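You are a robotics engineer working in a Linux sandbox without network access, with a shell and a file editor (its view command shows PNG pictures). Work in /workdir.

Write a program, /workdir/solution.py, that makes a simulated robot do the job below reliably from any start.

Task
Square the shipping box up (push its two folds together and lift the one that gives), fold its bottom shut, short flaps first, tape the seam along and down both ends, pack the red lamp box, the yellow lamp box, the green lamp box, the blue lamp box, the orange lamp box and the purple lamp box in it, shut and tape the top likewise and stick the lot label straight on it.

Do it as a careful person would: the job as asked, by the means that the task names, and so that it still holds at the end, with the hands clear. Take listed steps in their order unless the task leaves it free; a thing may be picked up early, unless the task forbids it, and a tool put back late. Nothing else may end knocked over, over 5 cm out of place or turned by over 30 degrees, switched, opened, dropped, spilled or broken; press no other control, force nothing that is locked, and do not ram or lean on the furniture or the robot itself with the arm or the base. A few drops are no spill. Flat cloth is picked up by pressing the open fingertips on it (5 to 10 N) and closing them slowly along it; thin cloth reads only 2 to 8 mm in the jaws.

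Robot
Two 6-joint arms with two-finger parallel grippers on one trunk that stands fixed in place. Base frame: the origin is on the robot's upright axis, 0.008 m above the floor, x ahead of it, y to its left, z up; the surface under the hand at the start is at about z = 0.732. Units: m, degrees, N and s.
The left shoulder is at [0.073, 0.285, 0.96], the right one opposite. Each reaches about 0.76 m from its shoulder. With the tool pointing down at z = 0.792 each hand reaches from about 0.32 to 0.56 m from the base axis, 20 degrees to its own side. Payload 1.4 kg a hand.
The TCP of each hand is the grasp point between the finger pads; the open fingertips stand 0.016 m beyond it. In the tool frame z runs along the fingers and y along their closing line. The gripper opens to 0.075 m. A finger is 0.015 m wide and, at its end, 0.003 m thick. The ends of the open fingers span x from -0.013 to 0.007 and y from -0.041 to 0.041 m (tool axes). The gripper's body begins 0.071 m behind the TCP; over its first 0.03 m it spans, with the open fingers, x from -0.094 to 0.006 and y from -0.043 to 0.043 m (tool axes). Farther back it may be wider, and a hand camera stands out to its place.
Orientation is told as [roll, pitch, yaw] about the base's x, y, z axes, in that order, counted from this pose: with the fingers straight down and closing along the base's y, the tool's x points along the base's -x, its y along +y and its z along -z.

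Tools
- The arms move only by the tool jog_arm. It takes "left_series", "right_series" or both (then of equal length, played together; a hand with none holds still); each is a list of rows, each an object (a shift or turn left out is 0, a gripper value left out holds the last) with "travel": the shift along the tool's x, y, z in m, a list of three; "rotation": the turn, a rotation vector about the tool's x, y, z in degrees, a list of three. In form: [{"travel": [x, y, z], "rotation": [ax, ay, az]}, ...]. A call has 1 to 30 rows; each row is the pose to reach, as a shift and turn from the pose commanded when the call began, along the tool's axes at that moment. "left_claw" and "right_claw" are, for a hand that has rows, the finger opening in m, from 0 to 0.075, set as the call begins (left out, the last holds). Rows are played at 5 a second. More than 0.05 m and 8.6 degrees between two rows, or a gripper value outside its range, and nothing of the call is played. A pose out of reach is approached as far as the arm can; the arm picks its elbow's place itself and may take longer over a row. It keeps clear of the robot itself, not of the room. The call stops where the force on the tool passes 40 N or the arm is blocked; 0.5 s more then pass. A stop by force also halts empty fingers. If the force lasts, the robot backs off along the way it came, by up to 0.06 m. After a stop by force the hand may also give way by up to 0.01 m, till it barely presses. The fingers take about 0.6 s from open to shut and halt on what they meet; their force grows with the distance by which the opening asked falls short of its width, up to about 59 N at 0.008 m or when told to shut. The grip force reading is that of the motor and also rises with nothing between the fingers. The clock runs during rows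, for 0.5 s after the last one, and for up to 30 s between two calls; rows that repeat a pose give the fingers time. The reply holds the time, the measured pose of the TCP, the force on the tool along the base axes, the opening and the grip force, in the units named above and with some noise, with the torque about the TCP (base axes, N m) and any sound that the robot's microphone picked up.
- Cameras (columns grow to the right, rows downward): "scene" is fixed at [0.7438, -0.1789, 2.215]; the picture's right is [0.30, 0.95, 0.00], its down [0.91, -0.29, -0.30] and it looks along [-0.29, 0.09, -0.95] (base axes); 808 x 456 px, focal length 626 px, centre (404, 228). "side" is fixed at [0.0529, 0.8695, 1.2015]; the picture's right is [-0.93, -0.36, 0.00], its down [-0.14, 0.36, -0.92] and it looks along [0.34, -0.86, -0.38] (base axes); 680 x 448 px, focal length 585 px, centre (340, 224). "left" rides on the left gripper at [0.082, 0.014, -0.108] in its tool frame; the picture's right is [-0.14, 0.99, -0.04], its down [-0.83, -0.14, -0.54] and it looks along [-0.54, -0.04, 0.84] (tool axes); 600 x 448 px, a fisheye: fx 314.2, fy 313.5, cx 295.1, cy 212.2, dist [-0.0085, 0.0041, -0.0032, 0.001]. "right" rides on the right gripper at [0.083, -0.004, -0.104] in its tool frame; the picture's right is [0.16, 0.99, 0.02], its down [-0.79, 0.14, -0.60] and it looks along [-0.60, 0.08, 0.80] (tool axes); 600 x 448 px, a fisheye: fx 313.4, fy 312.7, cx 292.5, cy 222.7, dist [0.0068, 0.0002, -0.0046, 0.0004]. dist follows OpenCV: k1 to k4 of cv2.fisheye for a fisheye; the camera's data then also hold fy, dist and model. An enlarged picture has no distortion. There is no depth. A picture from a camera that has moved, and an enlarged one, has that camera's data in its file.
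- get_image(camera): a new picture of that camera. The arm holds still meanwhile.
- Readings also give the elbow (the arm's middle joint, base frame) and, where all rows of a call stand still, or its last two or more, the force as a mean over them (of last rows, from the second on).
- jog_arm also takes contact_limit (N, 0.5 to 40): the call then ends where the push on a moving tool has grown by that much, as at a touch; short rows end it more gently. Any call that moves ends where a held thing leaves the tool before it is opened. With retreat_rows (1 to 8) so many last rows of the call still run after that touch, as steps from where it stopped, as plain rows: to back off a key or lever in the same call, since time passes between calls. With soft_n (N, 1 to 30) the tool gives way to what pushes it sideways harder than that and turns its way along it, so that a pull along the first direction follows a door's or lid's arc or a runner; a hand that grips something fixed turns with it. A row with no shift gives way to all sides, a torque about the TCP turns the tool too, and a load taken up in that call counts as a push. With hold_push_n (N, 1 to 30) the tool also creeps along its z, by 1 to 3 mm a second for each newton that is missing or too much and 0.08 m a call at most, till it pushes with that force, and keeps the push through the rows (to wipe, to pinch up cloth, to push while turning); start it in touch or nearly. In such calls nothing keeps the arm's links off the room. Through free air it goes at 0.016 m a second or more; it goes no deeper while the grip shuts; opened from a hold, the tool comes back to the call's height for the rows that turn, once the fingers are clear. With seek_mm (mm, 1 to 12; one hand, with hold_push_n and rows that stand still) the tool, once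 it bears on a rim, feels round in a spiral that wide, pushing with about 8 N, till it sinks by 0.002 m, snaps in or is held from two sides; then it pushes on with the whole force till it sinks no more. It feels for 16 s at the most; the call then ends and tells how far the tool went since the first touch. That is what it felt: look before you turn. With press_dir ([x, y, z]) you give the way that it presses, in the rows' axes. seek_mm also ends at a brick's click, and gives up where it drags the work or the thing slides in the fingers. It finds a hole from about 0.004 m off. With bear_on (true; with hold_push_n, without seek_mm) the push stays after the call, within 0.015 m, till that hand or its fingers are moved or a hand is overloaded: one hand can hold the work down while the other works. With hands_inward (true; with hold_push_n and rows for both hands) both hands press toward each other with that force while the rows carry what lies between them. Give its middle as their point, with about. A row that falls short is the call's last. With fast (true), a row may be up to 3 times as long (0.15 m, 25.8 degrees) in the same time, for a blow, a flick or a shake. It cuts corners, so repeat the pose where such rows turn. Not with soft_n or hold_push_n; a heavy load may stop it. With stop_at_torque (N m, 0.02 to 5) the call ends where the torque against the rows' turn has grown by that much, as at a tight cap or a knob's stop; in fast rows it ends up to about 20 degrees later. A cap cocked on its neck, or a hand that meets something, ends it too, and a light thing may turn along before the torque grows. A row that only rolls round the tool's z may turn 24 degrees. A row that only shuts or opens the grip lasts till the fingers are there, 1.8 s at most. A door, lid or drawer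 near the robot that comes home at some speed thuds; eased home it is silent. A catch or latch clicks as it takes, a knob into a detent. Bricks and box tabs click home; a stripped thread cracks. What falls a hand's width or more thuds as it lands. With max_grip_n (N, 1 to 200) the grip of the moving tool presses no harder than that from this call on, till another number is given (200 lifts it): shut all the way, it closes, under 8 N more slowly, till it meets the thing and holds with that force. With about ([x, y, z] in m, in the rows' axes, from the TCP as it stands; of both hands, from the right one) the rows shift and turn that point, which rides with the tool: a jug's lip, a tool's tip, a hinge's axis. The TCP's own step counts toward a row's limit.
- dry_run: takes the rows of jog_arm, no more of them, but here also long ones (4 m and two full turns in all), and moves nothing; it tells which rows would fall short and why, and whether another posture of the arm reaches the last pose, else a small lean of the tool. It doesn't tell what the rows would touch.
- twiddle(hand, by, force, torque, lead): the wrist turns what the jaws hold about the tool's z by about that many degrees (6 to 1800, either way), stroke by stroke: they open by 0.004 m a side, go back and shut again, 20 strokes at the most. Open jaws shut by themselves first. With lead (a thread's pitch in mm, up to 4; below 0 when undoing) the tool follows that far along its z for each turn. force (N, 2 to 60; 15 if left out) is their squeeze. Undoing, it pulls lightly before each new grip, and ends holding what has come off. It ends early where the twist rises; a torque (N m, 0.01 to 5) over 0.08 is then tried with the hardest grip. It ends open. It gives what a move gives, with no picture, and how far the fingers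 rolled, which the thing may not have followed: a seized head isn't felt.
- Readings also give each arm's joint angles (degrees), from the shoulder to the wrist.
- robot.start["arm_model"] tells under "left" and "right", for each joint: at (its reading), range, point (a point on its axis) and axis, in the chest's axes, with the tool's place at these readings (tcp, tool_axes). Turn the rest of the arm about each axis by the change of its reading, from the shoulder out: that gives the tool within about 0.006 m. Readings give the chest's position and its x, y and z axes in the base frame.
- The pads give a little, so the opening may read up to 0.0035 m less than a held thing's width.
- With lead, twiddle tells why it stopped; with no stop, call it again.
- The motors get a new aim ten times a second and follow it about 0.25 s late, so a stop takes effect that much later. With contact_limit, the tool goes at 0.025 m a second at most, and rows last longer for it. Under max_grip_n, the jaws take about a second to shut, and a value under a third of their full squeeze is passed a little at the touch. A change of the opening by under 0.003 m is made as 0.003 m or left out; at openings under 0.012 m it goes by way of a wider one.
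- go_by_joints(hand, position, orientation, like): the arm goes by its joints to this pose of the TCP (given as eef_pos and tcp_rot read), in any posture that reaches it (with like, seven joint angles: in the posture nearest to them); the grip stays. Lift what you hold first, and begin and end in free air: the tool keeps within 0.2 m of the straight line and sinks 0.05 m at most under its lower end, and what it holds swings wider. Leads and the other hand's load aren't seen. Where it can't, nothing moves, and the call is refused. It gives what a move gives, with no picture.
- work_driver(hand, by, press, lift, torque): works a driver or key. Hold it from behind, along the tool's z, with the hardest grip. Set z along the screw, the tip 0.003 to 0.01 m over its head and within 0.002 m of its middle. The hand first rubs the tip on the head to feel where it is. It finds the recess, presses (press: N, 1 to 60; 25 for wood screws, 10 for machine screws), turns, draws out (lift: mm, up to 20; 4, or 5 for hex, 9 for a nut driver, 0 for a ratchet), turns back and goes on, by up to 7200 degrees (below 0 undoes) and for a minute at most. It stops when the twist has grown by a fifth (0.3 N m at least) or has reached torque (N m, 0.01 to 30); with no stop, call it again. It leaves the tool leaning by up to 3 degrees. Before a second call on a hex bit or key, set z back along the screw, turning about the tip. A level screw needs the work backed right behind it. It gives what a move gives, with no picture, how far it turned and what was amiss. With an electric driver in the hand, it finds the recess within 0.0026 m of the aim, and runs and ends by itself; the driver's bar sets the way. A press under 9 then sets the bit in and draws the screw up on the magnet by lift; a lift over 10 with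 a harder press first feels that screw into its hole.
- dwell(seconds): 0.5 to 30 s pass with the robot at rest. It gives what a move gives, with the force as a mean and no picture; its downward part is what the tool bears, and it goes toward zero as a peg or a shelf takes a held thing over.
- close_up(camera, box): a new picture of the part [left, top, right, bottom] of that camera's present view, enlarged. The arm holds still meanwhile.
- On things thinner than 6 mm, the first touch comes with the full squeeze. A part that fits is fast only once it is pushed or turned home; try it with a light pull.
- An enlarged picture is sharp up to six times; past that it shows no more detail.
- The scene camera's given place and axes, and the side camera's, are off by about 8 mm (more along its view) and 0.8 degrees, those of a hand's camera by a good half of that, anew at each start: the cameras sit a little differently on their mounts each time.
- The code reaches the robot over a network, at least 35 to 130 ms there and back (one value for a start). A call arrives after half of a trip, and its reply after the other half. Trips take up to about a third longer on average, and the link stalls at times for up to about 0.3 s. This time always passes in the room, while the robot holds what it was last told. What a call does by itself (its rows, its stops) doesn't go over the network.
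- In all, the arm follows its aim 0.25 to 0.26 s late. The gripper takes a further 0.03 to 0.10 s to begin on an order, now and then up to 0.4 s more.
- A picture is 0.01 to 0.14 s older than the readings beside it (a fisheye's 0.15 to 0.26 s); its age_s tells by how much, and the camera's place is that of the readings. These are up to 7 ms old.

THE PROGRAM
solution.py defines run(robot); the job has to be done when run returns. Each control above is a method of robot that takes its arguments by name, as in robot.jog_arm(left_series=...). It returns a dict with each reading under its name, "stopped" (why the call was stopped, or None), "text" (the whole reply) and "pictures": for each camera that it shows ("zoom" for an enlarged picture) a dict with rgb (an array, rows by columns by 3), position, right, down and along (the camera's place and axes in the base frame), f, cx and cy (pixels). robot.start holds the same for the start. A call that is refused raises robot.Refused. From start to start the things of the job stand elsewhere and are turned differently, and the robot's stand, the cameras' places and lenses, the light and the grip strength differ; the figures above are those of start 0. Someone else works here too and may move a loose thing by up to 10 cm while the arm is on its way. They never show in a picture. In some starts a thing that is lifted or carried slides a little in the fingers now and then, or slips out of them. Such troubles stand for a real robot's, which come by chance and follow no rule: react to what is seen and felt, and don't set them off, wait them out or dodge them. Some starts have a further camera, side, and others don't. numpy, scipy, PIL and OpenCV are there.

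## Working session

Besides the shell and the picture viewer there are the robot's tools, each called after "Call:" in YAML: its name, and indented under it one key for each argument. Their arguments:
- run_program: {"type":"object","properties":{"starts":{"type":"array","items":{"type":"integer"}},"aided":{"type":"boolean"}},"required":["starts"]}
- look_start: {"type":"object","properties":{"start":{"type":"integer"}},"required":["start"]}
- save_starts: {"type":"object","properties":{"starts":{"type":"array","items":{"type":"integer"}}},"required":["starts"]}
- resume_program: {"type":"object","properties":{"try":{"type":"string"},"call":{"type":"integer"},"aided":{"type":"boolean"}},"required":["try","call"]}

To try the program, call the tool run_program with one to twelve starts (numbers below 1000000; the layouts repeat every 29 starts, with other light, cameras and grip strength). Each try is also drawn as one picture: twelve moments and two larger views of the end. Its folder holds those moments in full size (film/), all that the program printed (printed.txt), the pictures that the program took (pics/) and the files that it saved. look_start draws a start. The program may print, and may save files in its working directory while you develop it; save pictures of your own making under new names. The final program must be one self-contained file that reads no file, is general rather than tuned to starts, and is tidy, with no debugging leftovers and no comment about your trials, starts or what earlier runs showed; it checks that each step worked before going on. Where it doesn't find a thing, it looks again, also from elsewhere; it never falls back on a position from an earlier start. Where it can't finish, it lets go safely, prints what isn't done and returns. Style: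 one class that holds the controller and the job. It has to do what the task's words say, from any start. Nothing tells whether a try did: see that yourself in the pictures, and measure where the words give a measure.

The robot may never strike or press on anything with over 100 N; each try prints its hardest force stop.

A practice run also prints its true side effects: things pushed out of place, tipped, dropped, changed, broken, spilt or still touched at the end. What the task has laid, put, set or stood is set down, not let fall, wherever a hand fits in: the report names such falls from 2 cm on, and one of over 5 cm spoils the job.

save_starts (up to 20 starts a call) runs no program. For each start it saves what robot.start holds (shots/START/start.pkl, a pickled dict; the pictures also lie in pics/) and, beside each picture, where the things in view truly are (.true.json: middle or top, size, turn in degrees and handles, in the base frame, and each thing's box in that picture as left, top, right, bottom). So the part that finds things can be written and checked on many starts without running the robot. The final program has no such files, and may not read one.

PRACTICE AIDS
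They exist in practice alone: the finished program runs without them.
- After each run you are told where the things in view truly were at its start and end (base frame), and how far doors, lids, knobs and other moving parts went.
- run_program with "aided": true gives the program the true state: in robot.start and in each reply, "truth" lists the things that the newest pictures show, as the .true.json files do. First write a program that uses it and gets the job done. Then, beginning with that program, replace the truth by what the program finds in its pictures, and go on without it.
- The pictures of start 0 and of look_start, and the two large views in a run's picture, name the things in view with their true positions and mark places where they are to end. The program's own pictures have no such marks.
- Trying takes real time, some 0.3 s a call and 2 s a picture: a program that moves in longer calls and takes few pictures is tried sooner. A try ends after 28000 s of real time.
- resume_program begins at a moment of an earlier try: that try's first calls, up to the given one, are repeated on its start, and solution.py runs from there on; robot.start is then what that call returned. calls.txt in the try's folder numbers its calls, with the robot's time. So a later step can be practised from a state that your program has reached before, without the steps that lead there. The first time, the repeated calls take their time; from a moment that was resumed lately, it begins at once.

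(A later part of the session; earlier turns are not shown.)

```bash
cd /workdir; cat src/00_head.py src/90_job.py src/99_end.py
```

```text
"""Erects, packs, tapes and labels a shipping box with two soft arms.

Units are m, degrees and N. A hand's pose is that of the point between its fingertips.
The box's axes are u (along the seam, to the robot's right), a (across it, away from
the robot) and up.
"""
import itertools
from collections import namedtuple
from contextlib import suppress
from functools import partial
from types import SimpleNamespace

import cv2
import numpy as np
from scipy.optimize import differential_evolution, least_squares
from scipy.spatial.distance import cdist
from scipy.spatial.transform import Rotation

Aim = namedtuple("Aim", "p R force moment")
Block = namedtuple("Block", "centre R half")
Flap = namedtuple("Flap", "crease outward along slope skew")

X, Y, Z = np.eye(3)
ZERO = np.zeros(3)
HANDS = ("left", "right")
OTHER = {"left": "right", "right": "left"}
SIDE = {"left": 1, "right": -1}

# The robot.
JOINTS = [0, 1, 3, 4, 5, 6]
STIFFNESS = np.array([80, 80, 80, 10, 10, 10])  # N m per radian
SAG = np.array([[0, 0.26, 0, 0, 0, 0], [0, 0.15, 0.15, 0, 0, 0], [0, 0.04, 0.04, 0.4, 0, 0]])  # under each level link
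DOWN = np.diag([-1.0, 1.0, -1.0])
TIP = 0.016
OPEN = 0.075
FINGER_TAPER = 13
BENT_ELBOW = 24
MAP_CORNER, MAP_CELL = np.array([0, -1]), 0.005

# The things.
LENGTH, WIDTH, HEIGHT, FLAP, BOARD = 0.22, 0.15, 0.111, 0.075, 0.004
ON_FLAPS, ON_BOTTOM = 0.1875, 0.115  # the height of its rim
RIGHT_FLAP, LEFT_FLAP = (Flap(np.array([0.112 * side, 0, -BOARD]), side * X, Y, 25, 32) for side in (1, -1))
BACK_FLAP, FRONT_FLAP = Flap(np.array([-0.068, 0.077, 0]), Y, X, 20, 55), Flap(np.array([-0.068, -0.077, 0]), -Y, X, 25, 55)
FOLDS = np.array([[-LENGTH / 2 - 0.001, 0], [LENGTH / 2 + WIDTH + 0.002, 0]])
SQUARING = np.array([0.42, 0.07, -88])  # where the two hands have the most room on the flat carton
LAMP_SIDE, LAMP_HEIGHT, LAMP_WEIGHT = 0.046, 0.085, 0.4
HUES = {"red": 0, "yellow": 51, "green": 133, "blue": 220, "orange": 27, "purple": 267}
SLOTS = [(along, across) for across in (0.046, -0.018) for along in (-0.068, 0.068, 0)]
LABEL, FEEDER = np.array([0.06, 0.09, 0]), np.array([0.12, 0.118, 0.075])
PAPER = np.array([1.08, 1.14, 1.3])  # its colour against that of the card
GUN_HALF, GUN_WEIGHT, GUN_CENTRE = 0.029, 4.7, np.array([0.05, 0.01, 0])
HANDLE = Block(np.array([-0.064, 0, 0]), np.eye(3), np.array([0.064, 0.011, 0.016]))
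HUB, ROLLER = np.array([0.059, 0.029, 0]), np.array([0.166, -0.037, 0])


def vec(*values):
    return np.array(values, float)


def unit(v):
    return v / np.linalg.norm(v, axis=-1, keepdims=True)


def mix(angle, first, second):
    """The direction that lies angle degrees from first toward second."""
    return np.cos(np.radians(angle)) * first + np.sin(np.radians(angle)) * second


def spin(rotation_vector):
    return Rotation.from_rotvec(np.array(rotation_vector, float), degrees=True).as_matrix()


def unspin(R):
    return Rotation.from_matrix(R).as_rotvec(degrees=True)


def frame(z, y):
    """Axes with this z and a y as near to the given one as can be."""
    z = unit(z)
    y = unit(y - z * (y @ z))
    return np.stack([np.cross(y, z), y, z], 1)


def wrap(angle, period=360):
    return (angle + period / 2) % period - period / 2


def heading(v):
    return np.degrees(np.arctan2(v[1], v[0]))


def angle_about(first, second, axis):
    return np.degrees(np.arctan2(np.cross(first, second) @ axis, first @ second))


def aim(p, R, force=ZERO, at=None):
    """A pose of a hand, with the force that it exerts at its tip or at another point."""
    return Aim(p, R, force, ZERO if at is None else np.cross(at - p, force))


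def shifted(goal, by):
    """An aim that lies by this much from another, without its force."""
    return aim(goal.p + by, goal.R)


def alike(first, second, distance=0.015, angle=12):
    return np.linalg.norm(first.p - second.p) < distance and np.linalg.norm(unspin(first.R @ second.R.T)) < angle


def title(name):
    return name + " lamp box" * (name in HUES)


def corners(block):
    signs = np.array(list(itertools.product((-1, 1), repeat=3)))
    return block.centre + signs * block.half @ block.R.T


def rod(start, end, radius):
    """Balls (x, y, z, radius) that fill a rod."""
    count = int(np.ceil(np.linalg.norm(np.subtract(end, start)) / max(0.012, radius))) + 1
    return np.c_[np.linspace(start, end, count), np.full(count, radius)]


def wire(blocks):
    """Small balls along the edges of blocks."""
    balls = []
    for block in blocks:
        ticks = [np.linspace(-1, 1, int(half / 0.012) + 2) if half > 0.003 else [0] for half in block.half]
        points = np.array([point for point in itertools.product(*ticks)
                           if sum(abs(t) == 1 or len(line) == 1 for t, line in zip(point, ticks)) > 1])
        balls.append(np.c_[block.centre + points * block.half @ block.R.T, np.full(len(points), 0.002)])
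    return np.vstack(balls)


def block_gap(balls, block):
    """The least distance from a block of each set of balls."""
    over = np.abs(block.R.T @ balls.reshape(-1, 4).T[:3] - (block.centre @ block.R)[:, None]) - block.half[:, None]
    distances = np.linalg.norm(np.maximum(over, 0), axis=0) + np.minimum(over.max(0), 0)
    return (distances.reshape(balls.shape[:-1]) - balls[..., 3]).min(-1)


def ball_gap(balls, others):
    """The least distance from the other balls of each set of balls."""
    distances = cdist(others[:, :3], balls.reshape(-1, 4)[:, :3])
    distances -= others[:, 3:]
    return (distances.min(0).reshape(balls.shape[:-1]) - balls[..., 3]).min(-1)


class BoxPacker:
    """The controller and the job."""

    def __init__(self, robot):
        self.robot = robot
        self.reply = robot.start
        self.random = np.random.default_rng(0)
        self.arms = {hand: self.read_arm(hand) for hand in HANDS}
        for hand, arm in self.arms.items():
            model = robot.start["arm_model"][hand]
            axes = np.array(model["tool_axes"]).T
            tip = np.add(model["tcp"], robot.start["chest position"]) + TIP * axes[:, 2]
            arm.zero = arm.sign * (self.joints_for(hand, tip, axes)[0] - np.array(model["at"])[JOINTS])
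            self.take_measured_as_commanded(hand)
        self.lenses = dict(robot.start["pictures"])
        self.camera_errors = {camera: np.zeros(6) for camera in self.lenses}
        self.mounts = {camera: self.mount_of(camera, picture) for camera, picture in self.lenses.items()}
        self.card = {}
        self.heard = []
        self.table = 0.74
        self.clutter = []
        self.inland = None
        self.places = {}
        self.home = None
        self.fallen = None
        self.fold_heights = itertools.cycle((0.01, 0.0115, 0.0085, 0.0105, 0.013))
        self.rim = ON_FLAPS
        self.flaps = 0, 0, 0, 0
        self.obstacles = {
            "robot": [Block(vec(0.02, 0, 0.84), np.eye(3), vec(0.135, 0.455, 0.035)),
                      Block(vec(-0.05, 0, 1.3), np.eye(3), vec(0.074, 0.074, 0.45))],
            "room": [Block(vec(0.8, 0, 0.42), np.eye(3), vec(0.6, 1, 0.42)),
                     Block(vec(1.1, 0, 0.5), np.eye(3), vec(0.5, 1, 0.5)),
                     Block(vec(0, -1.12, 1), np.eye(3), vec(2, 0.5, 1))]}

    # ------------------------------------------------------------------ the job

    def steps(self):
        tape = partial(self.insist, self.lay_strip, "the tape doesn't go on in one piece", 4)
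        return [("find the things", self.survey),
                ("lay the tape gun ready", lambda: self.shift_gun(self.parking_place())),
                ("square the box up", partial(self.insist, self.square_up, "the carton doesn't open", 4)),
                ("stand it on its head", self.stand_up),
                ("fold its bottom shut", self.shut_flaps),
                ("tape its bottom", tape),
                ("turn it over", self.turn_over),
                ("bring it to the lamp boxes", self.bring_box_to_lamps),
                *((f"pack the {title(name)}", partial(self.pack, name, slot)) for name, slot in zip(HUES, SLOTS)),
                ("slide the box back", lambda: self.slide_box(self.work_place())),
                ("fold its top shut", self.shut_flaps),
                ("tape its top", tape),
                ("put the tape gun back", self.put_gun_back),
                ("stick the label on", self.stick_label)]

    def find_fallen(self):
        """Finds what has slipped out of a hand."""
        hand, name = self.fallen
        guess = vec(*self.pose(hand).p[:2], *self.places[name][2:])
        self.grip(hand, 0.05)
        self.stand_back(hand)
        self.locate(name, hand, guess, 0.25)

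    def see_through(self, step):
        """Does a step, and does it anew if a thing slips out of the fingers on the way."""
        for _ in range(4):
            try:
                return step()
            except InterruptedError:
                P("   FALLEN", self.fallen, self.pose(self.fallen[0]).p)
                self.find_fallen()
        raise RuntimeError("things keep slipping out of the fingers")

    def let_go(self, hand):
        """Sets down what a hand bears, or draws it off what it touches, and folds the arm away."""
        arm = self.arms[hand]
        if arm.load:
            self.set_down(hand, self.places[arm.load.name], min(OPEN, self.opening(hand) + 0.02))
        else:
            self.move({hand: [self.pose(hand)]})
            self.grip(hand, 0.03)
            self.move({hand: [shifted(arm.goal, 0.05 * Z - 0.03 * arm.goal.R[:, 2])]})
        self.stand_back(hand)

    def run(self):
        steps = self.steps()
        try:
            while steps:
                self.see_through(steps[0][1])
                del steps[0]
        except (RuntimeError, InterruptedError, self.robot.Refused) as trouble:
            print(f"Stopped, as {trouble}. Not done: {', '.join(what for what, _ in steps)}.")
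            for hand in HANDS:
                with suppress(RuntimeError, InterruptedError, self.robot.Refused):
                    self.let_go(hand)


def run(robot):
    BoxPacker(robot).run()
```

```bash
cd /workdir; cat src/10_kin.py src/20_motion.py
```

```text
    # ------------------------------------------------------------------ the arms' geometry

    def read_arm(self, hand):
        """Link lengths and joint ranges from the robot's own model of an arm."""
        model = self.robot.start["arm_model"][hand]
        chest = np.array(self.robot.start["chest position"])
        points, axes = np.array(model["point"])[JOINTS] + chest, unit(np.array(model["axis"])[JOINTS])
        tool = np.array(model["tool_axes"]).T
        wrist = points[5] + axes[5] * ((points[4] - points[5]) @ axes[5])
        links = np.diff([*points[1:4], wrist], axis=0)
        low, high = np.array(model["range"], float)[JOINTS].T
        low[2] = BENT_ELBOW
        return SimpleNamespace(
            base=vec(*points[0, :2], points[1, 2]), shoulder=np.linalg.norm((points[1] - points[0])[:2]),
            links=np.linalg.norm(np.cross(links, axes[1]), axis=1),
            wrist=tool.T @ (wrist - chest - model["tcp"]) - TIP * Z, low=low + 1.5, high=high - 1.5,
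            sign=np.sign([axes[0, 2], 1, 1, 1, axes[4] @ np.cross(axes[1], links[2]), axes[5] @ tool[:, 2]]),
            zero=np.zeros(6), offsets=np.zeros(6), shift=ZERO, claw=OPEN, load=None)

    def chain(self, hand, q):
        """Joint points, joint axes, tip and tool axes at the joint angles q (one posture or many)."""
        arm = self.arms[hand]
        g = np.moveaxis(arm.zero + arm.sign * q, -1, 0)[..., None]
        out, across = mix(g[0], X, Y), mix(g[0], Y, -X)
        points = [arm.base + 0 * out, arm.base + arm.shoulder * out]
        for length, pitch in zip(arm.links, np.cumsum(g[1:4], axis=0)):
            along = mix(pitch, out, -Z)
            points.append(points[-1] + length * along)
        fifth = np.cross(across, along)
        z = mix(g[4], along, np.cross(fifth, along))
        x = mix(g[5], fifth, np.cross(z, fifth))
        R = np.stack([x, np.cross(z, x), z], -1)
        axes = np.stack([Z + 0 * out, across, across, across, fifth, z], -2) * arm.sign[:, None]
        return np.stack(points + points[-1:], -2), axes, points[-1] - R @ arm.wrist, R

    def joints_for(self, hand, p, R):
        """The joint angles at which a pose is read, and the room left to the joints' ends."""
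        arm = self.arms[hand]
        wrist = p + R @ arm.wrist - arm.base
        azimuth = heading(wrist)
        out, across, z = mix(azimuth, X, Y), mix(azimuth, Y, -X), R[:, 2]
        along = unit(z - across * (z @ across))
        fifth = np.cross(across, along)
        upper, fore, last = arm.links
        reach = wrist - last * along - arm.shoulder * out
        span = np.linalg.norm(reach)
        rise = heading((reach @ out, reach[2]))
        first, second = (np.degrees(np.arccos(np.clip((a * a + span * span - b * b) / (2 * a * span), -1, 1)))
                         for a, b in ((upper, fore), (fore, upper)))
        pitches = np.diff([0, -rise - first, second - rise, heading((along @ out, -along[2]))])
        g = vec(azimuth, *pitches, angle_about(along, z, fifth), angle_about(fifth, R[:, 0], z))
        middle = (arm.low + arm.high) / 2
        q = middle + wrap(arm.sign * (g - arm.zero) - middle)
        return q, min((q - arm.low).min(), (arm.high - q).min()) + 500 * min(0, upper + fore - span)

    def errors(self, hand, q):
        """How far the joints truly stand from their readings: by their zero errors and by sagging."""
        arm = self.arms[hand]
        pitches = np.cumsum((arm.zero + arm.sign * q)[..., 1:4], -1)
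        return arm.offsets + np.cos(np.radians(pitches)) @ SAG

    def posture(self, hand, pose):
        """Like joints_for, for a pose that the hand is truly to take."""
        arm = self.arms[hand]
        q, room = self.joints_for(hand, pose[0] - arm.shift, pose[1])
        beyond = room - min((q - arm.low).min(), (arm.high - q).min())
        q = q - self.errors(hand, q)
        return q, min((q - arm.low).min(), (arm.high - q).min()) + beyond

    def pose_at(self, hand, q):
        """Where the hand truly is when its joints read q."""
        arm = self.arms[hand]
        p, R = self.chain(hand, q + self.errors(hand, q))[2:]
        return aim(p + arm.shift, R)

    def read_pose(self, hand):
        R = Rotation.from_euler("xyz", self.reply[hand + "_tcp_rot"], degrees=True).as_matrix() @ DOWN
        return self.reply[hand + "_eef_pos"] + TIP * R[:, 2], R

    def joints(self, hand):
        return self.joints_for(hand, *self.read_pose(hand))[0]

    def pose(self, hand):
        return self.pose_at(hand, self.joints(hand))

    def above_aim(self, hand):
        return self.pose(hand).p[2] - self.arms[hand].goal.p[2]

    def opening(self, hand):
        return self.reply[hand + "_gripper_width"]

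    def give(self, hand, q, goal):
        """How far the soft joints give under the aim's force and the hand's load."""
        points, axes, p, R = self.chain(hand, q + self.arms[hand].offsets)
        moments = np.cross(p - points, goal.force) + goal.moment
        load = self.arms[hand].load
        if load:
            moments += np.cross(p + R @ load.centre - points, load.weight * Z)
        return np.degrees((axes * moments).sum(1) / STIFFNESS)

    def command(self, hand, goal):
        """The joint command for an aim. Out of reach, the tool leans to keep its working point in place."""
        arm = self.arms[hand]
        q, _ = self.posture(hand, goal)
        give = self.give(hand, q, goal)
        low, high = np.maximum(arm.low, arm.low - give), np.minimum(arm.high, arm.high - give)
        if (q < low).any() or (q > high).any():
            def miss(trial):
                p, R = self.pose_at(hand, trial)[:2]
                point = arm.load.point if arm.load else ZERO
                return np.r_[1000 * (p - goal.p + (R - goal.R) @ point), 0.25 * unspin(R @ goal.R.T)]
            q = least_squares(miss, np.clip(q, low + 0.1, high - 0.1), bounds=(low, high), max_nfev=25).x
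        return np.clip(q + self.give(hand, q, goal), arm.low, arm.high)

    def room(self, hand, goal):
        """The degrees left to the joints' ends at an aim."""
        arm = self.arms[hand]
        q, room = self.posture(hand, goal)
        q = q + self.give(hand, q, goal)
        return min(room, (q - arm.low).min(), (arm.high - q).min())

    def leaned(self, hand, goal, axis, angles):
        """The aim with the tool turned about an axis by the first of these angles that leaves the joints room."""
        best, most = goal, -np.inf
        for angle in angles:
            trial = goal._replace(R=spin(angle * axis) @ goal.R)
            room = self.room(hand, trial)
            if room > most:
                best, most = trial, room
            if room > 9:
                break
        return best

    def balls(self, hand, q, claw=None, loaded=True):
        """Balls that fill an arm, its hand and what that holds (one posture or many)."""
        arm = self.arms[hand]
        half = (arm.claw if claw is None else claw) / 2
        parts = [rod((-0.044, 0, -0.186), (-0.044, 0, -0.116), 0.031), [(0.088, 0, -0.129, 0.022)],
                 rod((-0.02, 0, -0.141), (0.07, 0, -0.131), 0.008)]
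        parts += [rod((x, -0.033, -0.096), (x, 0.033, -0.096), 0.011) for x in (-0.004, -0.044, -0.084)]
        for side in (-1, 1):
            outline = vec((0.003, half + 0.02, -0.082), (0.003, half + 0.0015, -0.002),
                          (-0.006, half + 0.0015, -0.002), (-0.048, half + 0.008, -0.053),
                          (-0.092, half + 0.012, -0.075), (0.003, half + 0.02, -0.082)) * (1, side, 1)
            parts += [rod(start, end, 0.0025)[1:] for start, end in zip(outline, outline[1:])]
        parts = np.vstack(parts + ([arm.load.balls] if arm.load and loaded else []))
        points, axes, p, R = self.chain(hand, q + arm.offsets)
        shoulder, elbow, forearm, wrist = (points[..., i, :] for i in range(1, 5))
        crook = elbow + 0.074 * mix(43, unit(forearm - elbow), np.cross(unit(forearm - elbow), axes[..., 1, :]))
        motor = wrist + 0.068 * np.cross(unit(wrist - forearm), axes[..., 1, :])
        links = np.concatenate([[shoulder - 0.05 * Z], np.linspace(shoulder, elbow, 7), np.linspace(crook, forearm, 7),
                                np.linspace(wrist, motor, 3)])
        centres = np.concatenate([np.moveaxis(links, 0, -2), p[..., None, :] + parts[:, :3] @ np.swapaxes(R, -1, -2)], -2)
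        radii = np.r_[[0.045] * 8, 0.064, [0.039] * 6, [0.028] * 3, parts[:, 3]]
        return np.concatenate([centres + arm.shift, np.broadcast_to(radii, centres.shape[:-1])[..., None]], -1)

    @staticmethod
    def on_map(field, points):
        cells = np.clip(np.round((points[..., :2] - MAP_CORNER) / MAP_CELL).astype(int), 0, np.array(field.shape) - 1)
        return field[cells[..., 0], cells[..., 1]]

    def gap(self, balls, ignore=()):
        """How far sets of balls keep from the obstacles."""
        gaps = [block_gap(balls, block) for name, blocks in self.obstacles.items() if name not in ignore
                for block in blocks]
        for field, height in self.clutter:
            above = np.maximum(balls[..., 2] - self.table - height, 0)
            gaps.append((np.hypot(self.on_map(field, balls), above) - balls[..., 3]).min(-1))
        return np.min(gaps, 0)

    def clearance(self, hand, q, ignore=(), claw=None, touch=()):
        """How far postures keep from the obstacles, from the arm itself and from the space that the other arm needs.

        The fingers and what they hold may touch the obstacles named in touch.
        """
        balls = self.balls(hand, q, claw)
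        apart = np.linalg.norm(balls[..., :8, None, :3] - balls[..., None, 18::2, :3], axis=-1)
        gaps = [self.gap(balls[..., 2:, :], (*ignore, *touch)),
                (apart - balls[..., :8, 3:] - balls[..., None, 18::2, 3]).min((-1, -2))]
        body = balls[..., balls.reshape(-1, *balls.shape[-2:])[0, :, 3] > 0.005, :]
        gaps += [block_gap(body, block) for name in touch for block in self.obstacles[name]]
        if "arm" not in ignore:
            gaps.append(ball_gap(balls, self.balls(OTHER[hand], self.arms[OTHER[hand]].commanded)) - 0.02)
        return np.min(gaps, 0)

    def ease(self, hand, aims, ignore=(), claw=None, touch=("table",)):
        """How well a hand can take these aims: 1 with room to spare, below 0 where it can't."""
        room = min(self.room(hand, goal) for goal in aims)
        if room < -15:
            return room / 5
        gap = self.clearance(hand, np.array([self.posture(hand, goal)[0] for goal in aims]), ignore, claw, touch).min()
        return min(1, room / 8) / 2 + min(1, gap / 0.015) / 2 + min(0, room / 8, gap / 0.008)

    def ease_of_both(self, steps, ignore):
        return min(self.ease(hand, [aims[hand] for aims in steps], ("arm", *ignore), 0) for hand in HANDS)

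    # ------------------------------------------------------------------ moving

    def call(self, tool, **arguments):
        reply = getattr(self.robot, tool)(**arguments)
        if "left_eef_pos" in reply:
            self.reply = reply
        self.heard += str(reply.get("heard", "")).replace(",", " ").split()
        return reply

    @staticmethod
    def expect(condition, trouble):
        if not condition:
            raise RuntimeError(trouble)

    @staticmethod
    def insist(attempt, trouble, times=3):
        """Repeats an attempt till it gives a result."""
        for _ in range(times):
            result = attempt()
            if result:
                return result
            P("   AGAIN:", trouble)
        raise RuntimeError(trouble)

    def take_measured_as_commanded(self, hand):
        arm, q = self.arms[hand], self.joints(hand)
        arm.goal, arm.in_step = self.pose(hand), False
        arm.commanded = q + self.bears(hand) * self.give(hand, q, arm.goal)

    def play(self, rows, claws=None, jolts=0, pace=1, **options):
        """Plays joint commands, as many for one hand as for the other. After so many stops by force, it still goes on."""
        rows = {hand: np.vstack([self.arms[hand].commanded, q]) for hand, q in rows.items()}
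        pieces = 1
        for hand, q in rows.items():
            p, R = self.chain(hand, np.linspace(q[:-1], q[1:], 11))[2:]
            shifts = np.linalg.norm(np.diff(p, axis=0), axis=2)
            turns = np.degrees(np.linalg.norm(np.diff(R, axis=0), axis=(2, 3))) / np.sqrt(2)
            pieces = np.maximum(pieces, np.ceil(10 / pace * np.maximum(shifts / 0.045, turns / 8).max(0)))
            self.arms[hand].claw = (claws or {}).get(hand, self.arms[hand].claw)
        rows = {hand: np.vstack([q[0], *(np.linspace(a, b, int(n) + 1)[1:] for a, b, n in zip(q, q[1:], pieces))])
                for hand, q in rows.items()}
        count = int(pieces.sum())
        for done in range(0, count, 30):
            arguments = {hand + "_claw": float(claw) for hand, claw in (claws or {}).items()}
            lags = {hand: arm.commanded - self.joints(hand) for hand, arm in self.arms.items()}
            for hand, q in rows.items():
                p, R = self.chain(hand, q[done:done + 31])[2:]
                travels = (p - TIP * R[:, :, 2] - p[0]) @ R[0] + TIP * Z
                arguments[hand + "_series"] = [{"travel": travel.tolist(), "rotation": turn.tolist()}
                                               for travel, turn in zip(travels[1:], unspin(R[0].T @ R[1:]))]
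                self.arms[hand].commanded = q[done:done + 31][-1]
            reply = self.call("jog_arm", **arguments, **options)
            stopped = reply["stopped"]
            if stopped:
                row = min(int(stopped.split()[3]) if stopped.split()[3].isdigit() else 30, count - done)
                self.recover({hand: q[done + max(0, row - 2)] for hand, q in rows.items()}, lags)
                self.check_loads()
                jolts -= "held thing" not in stopped
                self.expect(jolts >= 0, "a move was cut short: " + stopped)
                return self.play({hand: q[done + row:] for hand, q in rows.items()}, claws, jolts, pace, **options)
            self.check_loads()
            if "out of reach" in reply["text"]:
                self.call("dwell", seconds=0.8)
                for hand in rows:
                    self.take_measured_as_commanded(hand)
                raise RuntimeError("a pose was out of reach")

    def recover(self, reached, lags):
        """A stop makes both arms aim at where they then are, so that they sag and cease to press. This takes that into account."""
        self.call("dwell", seconds=0.8)
        for hand, arm in sorted(self.arms.items(), key=lambda item: item[0] not in reached):
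            wanted, arm.in_step = reached.get(hand, arm.commanded), False
            arm.commanded = wanted - lags[hand]
            if hand not in reached:
                self.play({hand: [wanted]})
            elif not self.bears(hand):
                self.take_measured_as_commanded(hand)

    def bears(self, hand):
        return bool(self.arms[hand].load) and self.opening(hand) > 0.014

    def check_loads(self):
        for hand, arm in self.arms.items():
            if arm.load and arm.load.weight and not self.bears(hand):
                self.fallen, arm.load = (hand, arm.load.name), None
                raise InterruptedError(f"a thing has slipped out of the {hand} hand")

    def between(self, ways, step, turn, starts=None):
        """Aims at most a step and a turn apart, on straight lines through each hand's aims."""
        last = dict(starts or {hand: self.arms[hand].goal for hand in ways})
        rows = {hand: [] for hand in ways}
        for goals in zip(*ways.values()):
            turns = [unspin(goal.R @ last[hand].R.T) for hand, goal in zip(ways, goals)]
            count = max(max(np.linalg.norm(goal.p - last[hand].p) / step, np.linalg.norm(by) / turn)
                        for hand, goal, by in zip(ways, goals, turns))
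            for hand, goal, by in zip(ways, goals, turns):
                start, last[hand] = last[hand], goal
                for share in np.linspace(0, 1, max(1, int(np.ceil(count - 1e-6))) + 1)[1:]:
                    blend = Aim(*(a + share * (b - a) for a, b in zip(start, goal)))
                    rows[hand].append(blend._replace(R=spin(share * by) @ start.R))
        return rows

    def move(self, ways, step=0.015, turn=6, claws=None):
        """Moves one hand or both on straight lines through lists of aims."""
        rows = self.between(ways, step, turn)
        self.play({hand: [self.command(hand, row) for row in rows[hand]] for hand in ways}, claws, 2)
        for hand, way in ways.items():
            self.arms[hand].goal = way[-1]

    def move_both(self, steps, step=0.01, turn=4):
        self.move({hand: [aims[hand] for aims in steps] for hand in HANDS}, step, turn)

    def grip(self, hand, claw, force=200):
        goal = self.arms[hand].goal
        self.play({hand: [self.command(hand, goal)] * 3}, {hand: claw}, max_grip_n=force)
        self.arms[hand].goal = goal

    def route(self, hand, start, end, margin=0.02):
        """Postures that lead clear of everything from start to end."""
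        arm = self.arms[hand]
        ends = np.array([start, end])
        tips, slack = self.pose_at(hand, ends).p, self.clearance(hand, ends) - 0.002
        ahead = min(0.08, 0.8 * self.outreach(hand, ends).min())

        def free(a, b):
            q = np.linspace(a, b, int(np.abs(b - a).max() / 3) + 3)
            away = np.linalg.norm(self.pose_at(hand, q).p[:, None] - tips, axis=2)
            needed = np.minimum(margin, (slack + 0.15 * away).min(1))
            return self.outreach(hand, q).min() >= ahead and (self.clearance(hand, q) >= needed).all()

        if free(start, end):
            return [end]
        for lift in (0.05, 0.1, 0.16):
            raised = [self.command(hand, shifted(self.pose_at(hand, q), (tips[:, 2].max() + lift - tip[2]) * Z))
                      for q, tip in zip(ends, tips)]
            if free(start, raised[0]) and free(*raised) and free(raised[1], end):
                return [*raised, end]
        for spread in (15, 30, 45):
            vias = start + self.random.random((300, 1)) * (end - start) + self.random.normal(0, spread, (300, 6))
            vias = np.clip(vias, arm.low + 3, arm.high - 3)
            vias = vias[(self.clearance(hand, vias) > margin) & (self.outreach(hand, vias) > 0.09)]
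            from_start, to_end = [], []
            for via in sorted(vias, key=lambda q: np.linalg.norm((ends - q) * (1, 1, 1, 1, 1, 0.3), axis=1).sum())[:40]:
                leaves, arrives = free(start, via), free(via, end)
                if leaves and arrives:
                    return [via, end]
                from_start += [via] * int(leaves)
                to_end += [via] * int(arrives)
            for first, second in itertools.product(from_start[:5], to_end[:5]):
                if free(first, second):
                    return [first, second, end]
        if margin > 0.005:
            return self.route(hand, start, end, margin / 2)
        raise RuntimeError(f"the {hand} arm finds no clear way")

    def outreach(self, hand, q):
        """How far the wrist lies ahead of the arm's upright axis. Near that axis, a pose doesn't tell the posture."""
        points, axes = self.chain(hand, q)[:2]
        return ((points[..., 4, :] - self.arms[hand].base) * np.cross(axes[..., 1, :], Z)).sum(-1)

    def travel(self, hand, goal, claw=None):
        """Takes a hand through free air to an aim, slowly if it bears something."""
        arm = self.arms[hand]
        if not arm.in_step:
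            self.fall_in_step(hand)
        arm.claw = arm.claw if claw is None else claw
        end = self.command(hand, goal)
        sag = self.give(hand, end, goal)
        way = self.route(hand, self.joints(hand), end - sag)
        way = [np.clip(q + self.give(hand, q, goal), arm.low, arm.high) for q in way[:-1]] + [end]
        self.play({hand: way}, None if claw is None else {hand: claw}, pace=0.4 if self.bears(hand) else 1)
        arm.goal = goal
        if not arm.in_step:
            self.fall_in_step(hand)

    def fall_in_step(self, hand):
        """Rows count from the pose last commanded: after a stop, this makes that pose known again."""
        arm = self.arms[hand]
        q = np.clip(arm.commanded, arm.low, arm.high)
        p, R = self.chain(hand, q)[2:]
        try:
            reply = self.call("go_by_joints", hand=hand, position=(p - TIP * R[:, 2]).tolist(),
                              orientation=Rotation.from_matrix(R @ DOWN).as_euler("xyz", degrees=True).tolist(),
                              like=np.insert(q, 2, 0).tolist())
        except self.robot.Refused:
            return
        arm.commanded, arm.in_step = q, not reply["stopped"]

    def stand_back(self, hand, points=None):
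        """Folds an arm away to where it hides the least of the table, or of these points, from the scene camera."""
        if points is None:
            points = self.patch(vec(0.5, 0, self.table), 0.22, 0.55, 0.055).reshape(-1, 3)
        eye = self.camera_pose("scene")[0]
        rays = unit(np.asarray(points) - eye)
        q = np.array([(SIDE[hand] * swing, lift, bend, nod, 90, 0) for swing in range(-30, 121, 15)
                      for lift, bend, nod in ((-25, 110, 75), (-40, 112, 72), (-55, 108, 78))], float)
        q = q[self.clearance(hand, q) > 0.025]
        balls = self.balls(hand, q)
        misses = np.linalg.norm(np.cross(balls[:, :, None, :3] - eye, rays), axis=-1) - balls[:, :, 3:]
        hidden = (misses.min(1) < 0.02).mean(1)
        far = np.abs(q - self.joints(hand)).max(1)
        near = self.pose_at(hand, q).p[:, 1] * SIDE[hand] < 0.25
        self.travel(hand, self.pose_at(hand, q[np.argmin(hidden + 0.05 * near + far / 5000)]))
```

```bash
cd /workdir; cat src/50_gun.py src/65_tape.py
```

```text
    # ------------------------------------------------------------------ taking things up and setting them down

    def choose(self, score, bounds, rounds=15, crowd=8):
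        """The numbers within these bounds that score best."""
        return differential_evolution(lambda numbers: -score(numbers), bounds, strategy="randtobest1bin", maxiter=rounds, tol=1e-3,
                                      popsize=crowd, seed=self.random, polish=False).x

    def take(self, name, hand, best_hold, claw, force, width):
        """Tries to take a thing up, after a last look from close by. It tells the hold: the hand's pose in the thing's frame."""
        place = self.approach(name, lambda place: {hand: self.grasp(name, place, best_hold(), 0.08)}, claw, True)
        hold = best_hold()
        self.move({hand: [self.grasp(name, place, hold, up) for up in (0.05, 0)]})
        short = self.above_aim(hand)
        if short < 0.012:
            self.obstacles.pop("bump", None)
            self.grip(hand, 0, force)
            if abs(self.opening(hand) - width) < 0.007:
                hold = shifted(hold, max(0, short - 0.004) * hold.R @ self.pose(hand).R[2])
                self.bear(name, hand, hold)
                if name == "gun":
                    self.learn_seat()
                self.move({hand: [self.grasp(name, place, hold, 0.04)]})
                return hold
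            self.grip(hand, claw)
        else:
            balls = self.balls(hand, self.joints(hand))[2:]
            *centre, radius = balls[np.argmin(self.gap(balls[:, None], (name, "table")))]
            self.obstacles["bump"] = [Block(centre - radius * Z, np.eye(3), np.full(3, 0.006))]
        self.move({hand: [self.grasp(name, place, hold, 0.08)]})
        return None

    def grasp(self, name, place, hold, up=0):
        """The aim of a hand that has this hold on a thing at a place on the table, or above it."""
        p, R = {"gun": self.lying_gun, "label": self.label_block}.get(name, self.lamp_block)(place)[:2]
        return aim(p + R @ hold.p + up * Z, R @ hold.R)

    def bear(self, name, hand, hold):
        """From now on the thing moves with the hand, and so do its centre of weight and its working point."""
        weight, points = (GUN_WEIGHT, vec(GUN_CENTRE, ROLLER)) if name == "gun" else (LAMP_WEIGHT, vec(ZERO, ZERO))
        p, R = self.grasp(name, self.places[name], hold)[:2]
        balls = wire(self.obstacles.pop(name))
        balls[:, :3] = (balls[:, :3] - p) @ R
        centre, point = (points - hold.p) @ hold.R
        self.arms[hand].load = SimpleNamespace(name=name, weight=weight, centre=centre, point=point, balls=balls,
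                                               hold=hold, first_hold=hold)

    @staticmethod
    def slid(faces, slide):
        """Points of the held gun after a shift and a turn about the finger pads."""
        return [(face + TIP * Z) @ spin(slide[3:]).T - TIP * Z + slide[:3] for face in faces]

    def seat(self, view, spreads):
        """How far the left hand's camera sees the gun slid in the fingers."""
        load, (p, R, _, _) = self.arms["left"].load, self.pose_at("left", view.q)
        likeness = cv2.morphologyEx(self.only_hue(view, "blue"), cv2.MORPH_CLOSE, np.ones((9, 9)))
        slide, met = self.fit([view], [likeness], lambda slide: [p + face @ R.T for face in self.slid(load.faces, slide)],
                              load.slide, spreads, (48, 24, 12, 5))
        P("   seat", slide, round(met, 2)) if spreads[0] < .01 else 0
        return slide if met > 0.4 else load.slide

    def learn_seat(self):
        """Notes how the hand's camera sees the gun sit in the fingers that have just taken it."""
        load, view = self.arms["left"].load, self.look("left")
        load.faces, load.slide = self.gun_faces(-load.hold.p @ load.hold.R, load.hold.R.T), np.zeros(6)
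        for _ in range(3):
            load.faces = self.slid(load.faces, self.seat(view, (0.01, 0.005, 0.01, 3, 5, 3)))

    def present_hold(self):
        """The hold on the gun, which may have slid in the fingers."""
        load = self.arms["left"].load
        load.slide = self.seat(self.look("left"), (0.003, 0.0005, 0.0003, 0.5, 5, 1.5)) * (1, 0, 1, 0, 1, 0)
        R = load.first_hold.R @ spin(-load.slide[3:])
        load.hold = aim(load.first_hold.p - R @ self.slid([ZERO], load.slide)[0], R)
        load.centre, load.point = (vec(GUN_CENTRE, ROLLER) - load.hold.p) @ R
        return load.hold

    def release(self, hand, claw):
        """Ceases to press on a thing that has been lowered onto something, and lets go of it."""
        arm = self.arms[hand]
        P("   miss", self.above_aim(hand))
        arm.load, arm.goal = None, shifted(arm.goal, max(0, self.above_aim(hand) - 0.003) * Z)
        self.move({hand: [arm.goal]})
        self.grip(hand, claw)

    def set_down(self, hand, place, claw):
        """Lowers what a hand bears till it stands at a place on the table, and lets go."""
        load = self.arms[hand].load
        hold = load.first_hold
        self.travel(hand, self.grasp(load.name, place, hold, 0.045))
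        if load.name == "gun":
            hold = max(self.present_hold(), hold, key=lambda hold: min(0.6, self.gun_ease(place, hold)))
        self.move({hand: [self.grasp(load.name, place, hold, up) for up in (0.012, 0.008, 0.004, -0.001)]}, 0.01)
        self.note(load.name, place)
        self.release(hand, claw)
        self.move({hand: [self.grasp(load.name, place, hold, 0.08)]})

    @staticmethod
    def gun_holds(for_taping):
        """Poses of the hand on the handle, in the gun's frame. For taping, its camera is on the roller's side."""
        leans, y = ((27, 22, 30, 17, 12), -Y) if for_taping else ((27, 20, 35, 12, 44), Y)
        axes = [spin(-lean * Y) @ frame(-Z, y) for lean in leans]
        return [aim(vec(-0.0265, 0, -0.004) + TIP * R[:, 2], R) for R in axes]

    def gun_ease(self, place, hold):
        return self.ease("left", [self.grasp("gun", place, hold, up) for up in (0, 0.08)], ("gun", "arm"), 0.05)

    def take_gun(self, hold):
        return self.take("gun", "left", lambda: hold, 0.05, 200, 0.021)

    def shifting(self, place):
        """The best hold for taking the gun to a place, and its ease."""
        return max(((hold, min(self.gun_ease(end, hold) for end in (self.places["gun"], place)))
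                    for hold in self.gun_holds(False) + self.gun_holds(True)), key=lambda choice: choice[1])

    def shift_gun(self, place):
        self.insist(lambda: self.take_gun(self.shifting(place)[0]), "the hand gets no hold of the tape gun")
        self.set_down("left", place, 0.05)

    def parking_place(self, needed=None):
        """A place beside the work where the gun can be taken with the hold needed, or for taping if that can be had."""
        def place_of(numbers):
            radius, azimuth, turn = numbers
            return vec(*(self.arms["left"].base + radius * mix(azimuth, X, Y))[:2], azimuth + turn)

        def score(numbers):
            place = place_of(numbers)
            p, R = self.lying_gun(place)
            balls = wire(self.gun_blocks(p, R))
            footing = self.on_map(self.inland, p + vec(ZERO, HUB, ROLLER) @ R.T) - (0.01, 0.06, 0.02)
            free = min(1, footing.min() / 0.01, self.gap(balls, ("gun", "table")) / 0.01 - 1,
                       *(block_gap(balls, wall) / 0.02 - 1.5 for wall in self.obstacles.get("box", ())))
            aside = 4 * min(0.55, balls[:, 1].min() - lamps) - 0.3 * np.linalg.norm(place[:2] - self.places["gun"][:2])
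            if free < 0:
                return free + aside - 40
            laying = max(self.gun_ease(place, hold) for hold in holds)
            taping = [self.gun_ease(place, hold) for hold in (self.gun_holds(True)[2], needed) if hold]
            return 0.5 * free + aside + 1.5 * (laying + sum(taping[1:])) + 0.4 * max(taping[0], -1)

        lamps = max(self.places[name][1] for name in HUES)
        holds = self.gun_holds(False) + self.gun_holds(True)[::3]
        eases = [self.gun_ease(self.places["gun"], hold) for hold in holds]
        holds = [hold for hold, ease in zip(holds, eases) if ease > max(eases) - 0.2]
        turns = [(-107, -62), (62, 107)] + [(-40, 40)] * (not needed)
        return place_of(max((self.choose(score, [(0.3, 0.6), azimuths, turn], 12, 8)
                             for azimuths in ((-15, 20), (20, 55)) for turn in turns), key=score))

    def lay_gun_ready(self, hold):
        """Shifts the gun if it is hard to take with this hold where it lies, and easier elsewhere."""
        present = self.gun_ease(self.places["gun"], hold)
        if present < 0.8:
            place = self.parking_place(hold)
            P("   repark", present, self.shifting(place)[1], self.gun_ease(place, hold))
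            if min(self.shifting(place)[1], self.gun_ease(place, hold)) > present + 0.1:
                self.shift_gun(place)

    def put_gun_back(self):
        """Lays the gun where it was found. If the box stands in the way, that is slid aside."""
        spot = self.gun_blocks(*self.lying_gun(self.home))
        if min(block_gap(wire(spot), block) for block in self.obstacles["box"]) < 0.04:
            self.obstacles["spot"] = spot
            aside = self.packing_place()
            del self.obstacles["spot"]
            self.slide_box(aside)
        self.shift_gun(self.home)
        self.stand_back("left")
        miss = self.locate("gun", "left") - self.home
        P("   gun home", miss)
        self.expect(np.linalg.norm(miss[:2]) < 0.03 and abs(wrap(miss[2])) < 15, "the tape gun doesn't lie in its place")

    # ------------------------------------------------------------------ taping

    def tape_strokes(self, hold):
        """The ways of the gun's roller: up the right wall, along the seam, down the left wall, and away to cut."""
        def roller(along, up, lean, force=ZERO, across=0):
            R, point = frame(-Y, mix(lean, X, Z)), vec(along, across, up)
            return aim(point + R @ (hold.p - ROLLER), R @ hold.R, force, point)

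        def astride(out, up, force=ZERO):
            inward = mix(45, -Z, -X)
            return aim(vec(LENGTH / 2 + BOARD + out, 0, up) + 0.015 * inward, frame(mix(28, inward, Y), X - Z) @ spin(180 * Z), force)

        def lifted(lean, *off):
            return shifted(self.bar(lean, 0, 0.01, 0.016, 16), vec(*off))

        steeper, end = (6, -0.05) if self.rim == ON_BOTTOM else (0, -0.058)  # the top's tape ends where the bottom's does
        return SimpleNamespace(
            across=[roller(-0.2, 0.07, 35), roller(0.15, 0.07, 32), roller(0.15, 0, 22)],
            start=[roller(0.145, -0.025, 14), roller(0.138, -0.044, 14), roller(0.126, -0.044, 14)],
            up=[roller(0.114, up, 14, -7.5 * X) for up in (-0.044, end - 0.003, -0.008)],
            onto=[roller(0.127, 0.004, 15), roller(0.118, 0.027, 16)],
            press=[roller(0.09, 0.025, 11), roller(0.087, 0.013, 10)]
            + [roller(along, 0.013, 10, -10 * Z) for along in (0.087, 0.087, 0.097, 0.097, 0.083)],
            onward=[roller(along, 0.013, 10, -10 * Z) for along in (0.072, 0.06)],
            along=[roller(along, 0.013, lean, -8 * Z) for along, lean in ((0.078, 18), (0.06, 22), (0.02, 28), (-0.09, 28))]
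            + [roller(-0.09, 0.013, 42, -8 * Z)],
            over=[roller(-0.1, 0.013, 45, -7 * Z), roller(-0.106, 0.016, 48), roller(-0.138, 0.014, 50),
                  roller(-0.138, -0.01, 51), roller(-0.131, -0.025, 52)],
            down=[roller(-0.126, up, 52, 7.5 * X - pull * Z) for up, pull in ((-0.023, 0), (-0.014, 0), (-0.024, 1.5), (end, 1.5))],
            off=[roller(-0.126, end, 52), roller(-0.145, -0.053, 45), roller(-0.16, -0.055, 25)],
            cut=[roller(along, -0.06, 40, across=0.03) for along in (-0.18, -0.2, -0.22, -0.24)],
            hold=[self.bar(80, 19, swing=13)],
            give_way=[self.bar(82, 0, swing=16), lifted(84, 0, 0, 0), lifted(84 - steeper, -0.01, -0.115, 0),
                      lifted(84 - 2 * steeper, 0.017, -0.124, -0.04)],
            hold_end=[astride(0.025, 0.03), astride(-0.001, 0.004), astride(-0.001, 0, -2 * X - 12 * Z)])

    def taping_ease(self, place, hold):
        """Like ease, for the left hand's reach to both ends and for the right arm's distance from it and from the trunk."""
        def commanded(hand, goal):
            arm, q = self.arms[hand], self.posture(hand, goal)[0]
            return self.balls(hand, q + self.give(hand, q, goal) - arm.offsets, 0.02, False) - (*arm.shift, 0)

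        strokes = self.tape_strokes(hold)
        holding, aside, *aims = (self.on_box(goal, place) for goal in (
            strokes.hold[0], strokes.give_way[-1], strokes.start[1], *strokes.up[1:], strokes.press[2], strokes.down[-1]))
        room = min(self.room("left", goal) for goal in aims[1:])
        if room < -6:
            return room
        holder = commanded("right", holding)
        gaps = [ball_gap(commanded("left", goal), holder) for goal in aims[:4]]
        gaps.append(block_gap(commanded("right", aside)[8:], self.obstacles["robot"][0]) + 0.008)
        return min(1, (room + 3) / 12, (min(gaps) - 0.018) / 0.018)

    def work_place(self):
        """Where the box can best be shut and taped."""
        def score(numbers):
            place = vec(*numbers, 90)
            lane = rod(*(self.on_box(aim(vec(along, 0, -0.06), DOWN), place).p for along in (-0.25, 0.16)), 0.03)
            free = min(1, self.gap(wire(self.standing_box(place)[::3]), apart) / 0.03, self.on_map(self.inland, place) / 0.02 - 4,
                       self.gap(lane, (*apart, "gun")) / 0.005)
            rooms = vec(*(self.room(hand, self.on_box(goal, place)) for hand, goal in hardest))
            taping = min(max(self.taping_ease(place + drift + spread, hold) for hold in self.gun_holds(True))
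                         for spread in ((0.004, -0.005, 3, 0), (-0.004, 0.004, -3, 0)))
            return 2 * free + np.minimum(rooms / 10, 0.8).sum() + 2 * taping - np.abs(numbers - (0.435, 0.05, -72)) @ (2, 2, 0.005)

        strokes, apart = self.flap_strokes(), ("carton", "box", "table")
        drift = (-0.002, -0.01, 3, 0) if self.rim == ON_FLAPS else (0.001, -0.018, 9, 0)  # as the flaps are folded
        hardest = [("right", goal) for goal in (strokes.short["right"][-1], *strokes.both[2::4], strokes.hold[-1])]
        hardest += [("left", goal) for goal in (*strokes.short["left"][2::6], strokes.front[3])]
        return vec(*self.choose(score, [(0.41, 0.5), (-0.05, 0.14), (-88, -60)], 10, 6), 90)

    def nudge_box(self):
        """The right hand pushes the box back to the left, as far as the folding has shifted it out of the tape gun's reach."""
        def ease(by):
            shifts = (vec(*(by + spread) * mix(place[2], X, Y), 0) for spread in (-0.004, 0.004))
            return min(0.3, *(max(self.taping_ease(place - shift, hold) for hold in self.gun_holds(True)) for shift in shifts))

        for _ in range(3):
            place = self.places["box"]
            by = max((0, 0.012, 0.02, 0.03, 0.04), key=lambda by: ease(by) - 20 * by)
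            P("   nudge", by, round(ease(0), 2), round(ease(by), 2))
            if not by:
                return
            steps = (0, 0.03), (0, 0.008), (0, 0), (3, 0), (6, 0), (9, 0), (9, -by), (9, -by), (5, -by), (0, -by), (0, 0.03 - by)
            first, *way = (self.end_aims(place, 0, 0.09, *step)["right"] for step in steps)
            self.travel("right", first, 0)
            self.move({"right": way}, 0.006)
            self.follow_box()
            self.short("nudged")

    def unroll(self, ways):
        """Like work. It tells how often tape was heard to come off the roll, and 0 if it was heard to part."""
        before = len(self.heard)
        self.work(ways, 0.006)
        return self.heard[before:].count("rip") * ("snap" not in self.heard[before:])

    def roller_miss(self):
        """How far the roller stands from its aim, along the box's axes."""
        arm, pose = self.arms["left"], self.pose("left")
        return (pose.p - arm.goal.p + (pose.R - arm.goal.R) @ arm.load.point) @ spin(self.places["box"][2] * Z)

    def roller_height(self):
        pose = self.pose("left")
        return (pose.p + pose.R @ self.arms["left"].load.point)[2] - self.table - self.rim

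    def aligned_strokes(self, up=0):
        """The strokes for the present hold: shifted up, and across the seam by what the scene camera sees the roll stand off."""
        def shape(shift):
            return [roll + shift @ spin(self.places["box"][2] * Z).T]

        load, pose = self.arms["left"].load, self.pose("left")
        rim, R = HUB + 0.0545 * mix(np.arange(0, 360, 15)[:, None], X, Y), pose.R @ load.hold.R.T
        roll = pose.p + (np.vstack([rim - 0.024 * Z, rim + 0.024 * Z]) - load.hold.p) @ R.T
        view = self.look("scene", self.patch(roll.mean(0), 0.12, 0.12, 0.12).reshape(-1, 3))
        view.watched = "left"
        shift, met = self.fit([view], [self.only_hue(view, "yellow")], shape, ZERO, (0.008, 0.008, 0.002), (24, 12, 5))
        P("   roll", (1000 * shift).round(1), round(met, 2), "up", round(1000 * up, 1))
        hold = shifted(load.hold, 1.4 * shift[1] * (met > 0.3) * Z + up * R[2])
        load.point = (ROLLER - hold.p) @ hold.R
        return self.tape_strokes(hold)

    def roll_on_wall(self, way, holding):
        """Presses the roller on while the right hand backs the box, and rolls it along the wall where that is felt to be.

        It tells whether the tape was heard to stick well down the wall.
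        """
        def ramp(goal, shares):
            self.work({"left": [Aim(*goal[:2], share * goal.force, share * goal.moment) for share in shares],
                       "right": [holding._replace(force=holding.force - 0.67 * share * goal.force * X) for share in shares]},
                      claws={"right": self.arms["right"].claw + 0.0035})  # so that the fingers don't wedge on the box

        ramp(way[0], (0.15, 0.3, 0.3, 0.5, 0.65, 0.8, 1, 1))
        P("   press", (1000 * self.roller_miss()).round(), (1000 * (self.pose("right").p - self.arms["right"].goal.p) @ spin(self.places["box"][2] * Z)).round(), self.heard.count("rip"))
        place, stuck = self.places["box"], False
        felt = vec(*self.roller_miss()[0] * mix(place[2], X, Y), 0)
        self.note("box", place + felt)
        for goal in self.between({"left": way}, 0.0105, 6, {"left": way[0]})["left"]:
            before = self.roller_height()
            if self.unroll({"left": [goal]}) and (before + self.roller_height()) / 2 < -0.028:
                stuck = True
        ramp(way[-1], (0.8, 0.6, 0.4, 0.2, 0))
        self.note("box", place + felt / 2)
        return stuck

    def bring_gun(self, hold):
        """Brings the gun across the box. If it has slid in the fingers, it is laid down again, and this tells False."""
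        if not self.arms["left"].load:
            self.lay_gun_ready(hold)
            if not self.take_gun(hold):
                return False
            across = self.tape_strokes(self.arms["left"].load.hold).across
            self.travel("left", self.on_box(across[0]))
            self.work({"left": across}, 0.03)
        seated = alike(self.present_hold(), self.arms["left"].load.first_hold, 0.004, 4)
        if not seated:
            self.take_gun_back()
        return seated

    def take_gun_back(self):
        self.work({"left": self.tape_strokes(self.arms["left"].load.hold).across[1::-1]}, 0.03)
        self.set_down("left", self.places["gun"], 0.05)

    def tape_right_end(self, hold):
        """Starts the tape on the right wall and rolls it over the edge. It tells whether the tape stuck all the way."""
        self.insist(partial(self.bring_gun, hold), "the tape gun doesn't stay seated in the fingers", 5)
        strokes, aside = self.aligned_strokes(), 0
        self.work({"left": strokes.start})
        if self.roll_on_wall(strokes.up, strokes.hold[-1]):
            cuts = self.heard.count("snap")
            self.work({"left": strokes.onto}, 0.006)
            for _ in range(3):
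                stuck = any(self.unroll({"left": [goal._replace(p=goal.p - aside * Y) for goal in way]})
                            for way in (strokes.press, strokes.onward[:1], strokes.onward[1:]))
                _, aside, above = self.roller_miss()
                if stuck and above > -0.012 and self.heard.count("snap") == cuts:
                    return strokes
            self.work({"left": strokes.press[1::-1]})
        self.work({"left": [shifted(strokes.across[1], 0.04 * Z), strokes.across[2]]}, 0.015)
        self.follow_box()
        P("   AGAIN: right end")
        return None

    def tape_left_end(self):
        """Rolls the tape from the seam's end down the left wall. It tells whether the tape stuck."""
        for spare in (2, 1, 0):
            self.present_hold()
            strokes = self.aligned_strokes(np.clip(1.3 * (self.roller_height() - 0.0065), -0.005, 0.008))
            self.work({"left": strokes.over})
            stuck = self.roll_on_wall(strokes.down, strokes.hold_end[-1])
            if stuck or not spare:
                return stuck
            P("   AGAIN: left end")
            self.work({"left": [strokes.off[1], *strokes.over[:0:-1], shifted(strokes.along[-1], 0.01 * (X + Z)), strokes.along[-1]]})

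    def cut_tape(self, strokes):
        """Draws the gun off the left wall till its blade is heard to part the tape."""
        cuts = self.heard.count("snap")
        self.work({"left": strokes.off})
        for goal in strokes.cut:
            if self.heard.count("snap") == cuts:
                self.work({"left": [goal]})
        return self.heard.count("snap") > cuts

    def lay_strip(self):
        """Tapes the seam and both ends while the right hand holds the box. It tells whether the strip went on in one piece."""
        def ease(hold):
            return 3 * self.taping_ease(self.places["box"], hold) + max(0, self.gun_ease(self.places["gun"], hold))

        self.stand_back("left")
        self.follow_box()
        hold = max(self.gun_holds(True), key=ease)
        P("   taping ease", self.taping_ease(self.places["box"], hold), hold.R[2, 2])
        P("   gun ease", self.gun_ease(self.places["gun"], hold))
        strokes = self.tape_strokes(hold)
        if np.linalg.norm(self.pose("right").p - self.on_box(strokes.hold[0]).p) > 0.06:
            self.travel("right", self.on_box(strokes.give_way[1]), 0.02)
        self.work({"right": strokes.hold})
        self.follow_box()
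        strokes = self.tape_right_end(hold) or self.tape_right_end(hold)
        if not strokes:
            self.take_gun_back()
            return False
        cuts = self.heard.count("snap")
        self.work({"right": strokes.give_way}, 0.015)
        stuck = self.unroll({"left": strokes.along}) > 3
        self.follow_box()
        self.travel("right", self.on_box(strokes.hold_end[0]), 0.032)
        self.work({"right": strokes.hold_end})
        stuck &= self.tape_left_end()
        whole = self.heard[:-2].count("snap") == cuts
        cut = self.cut_tape(strokes)
        self.work({"right": strokes.hold_end[::-1]}, claws={"right": 0.045})
        self.stand_back("right")
        self.set_down("left", self.places["gun"], 0.05)
        self.peek_ends()
        return stuck and whole and cut
```

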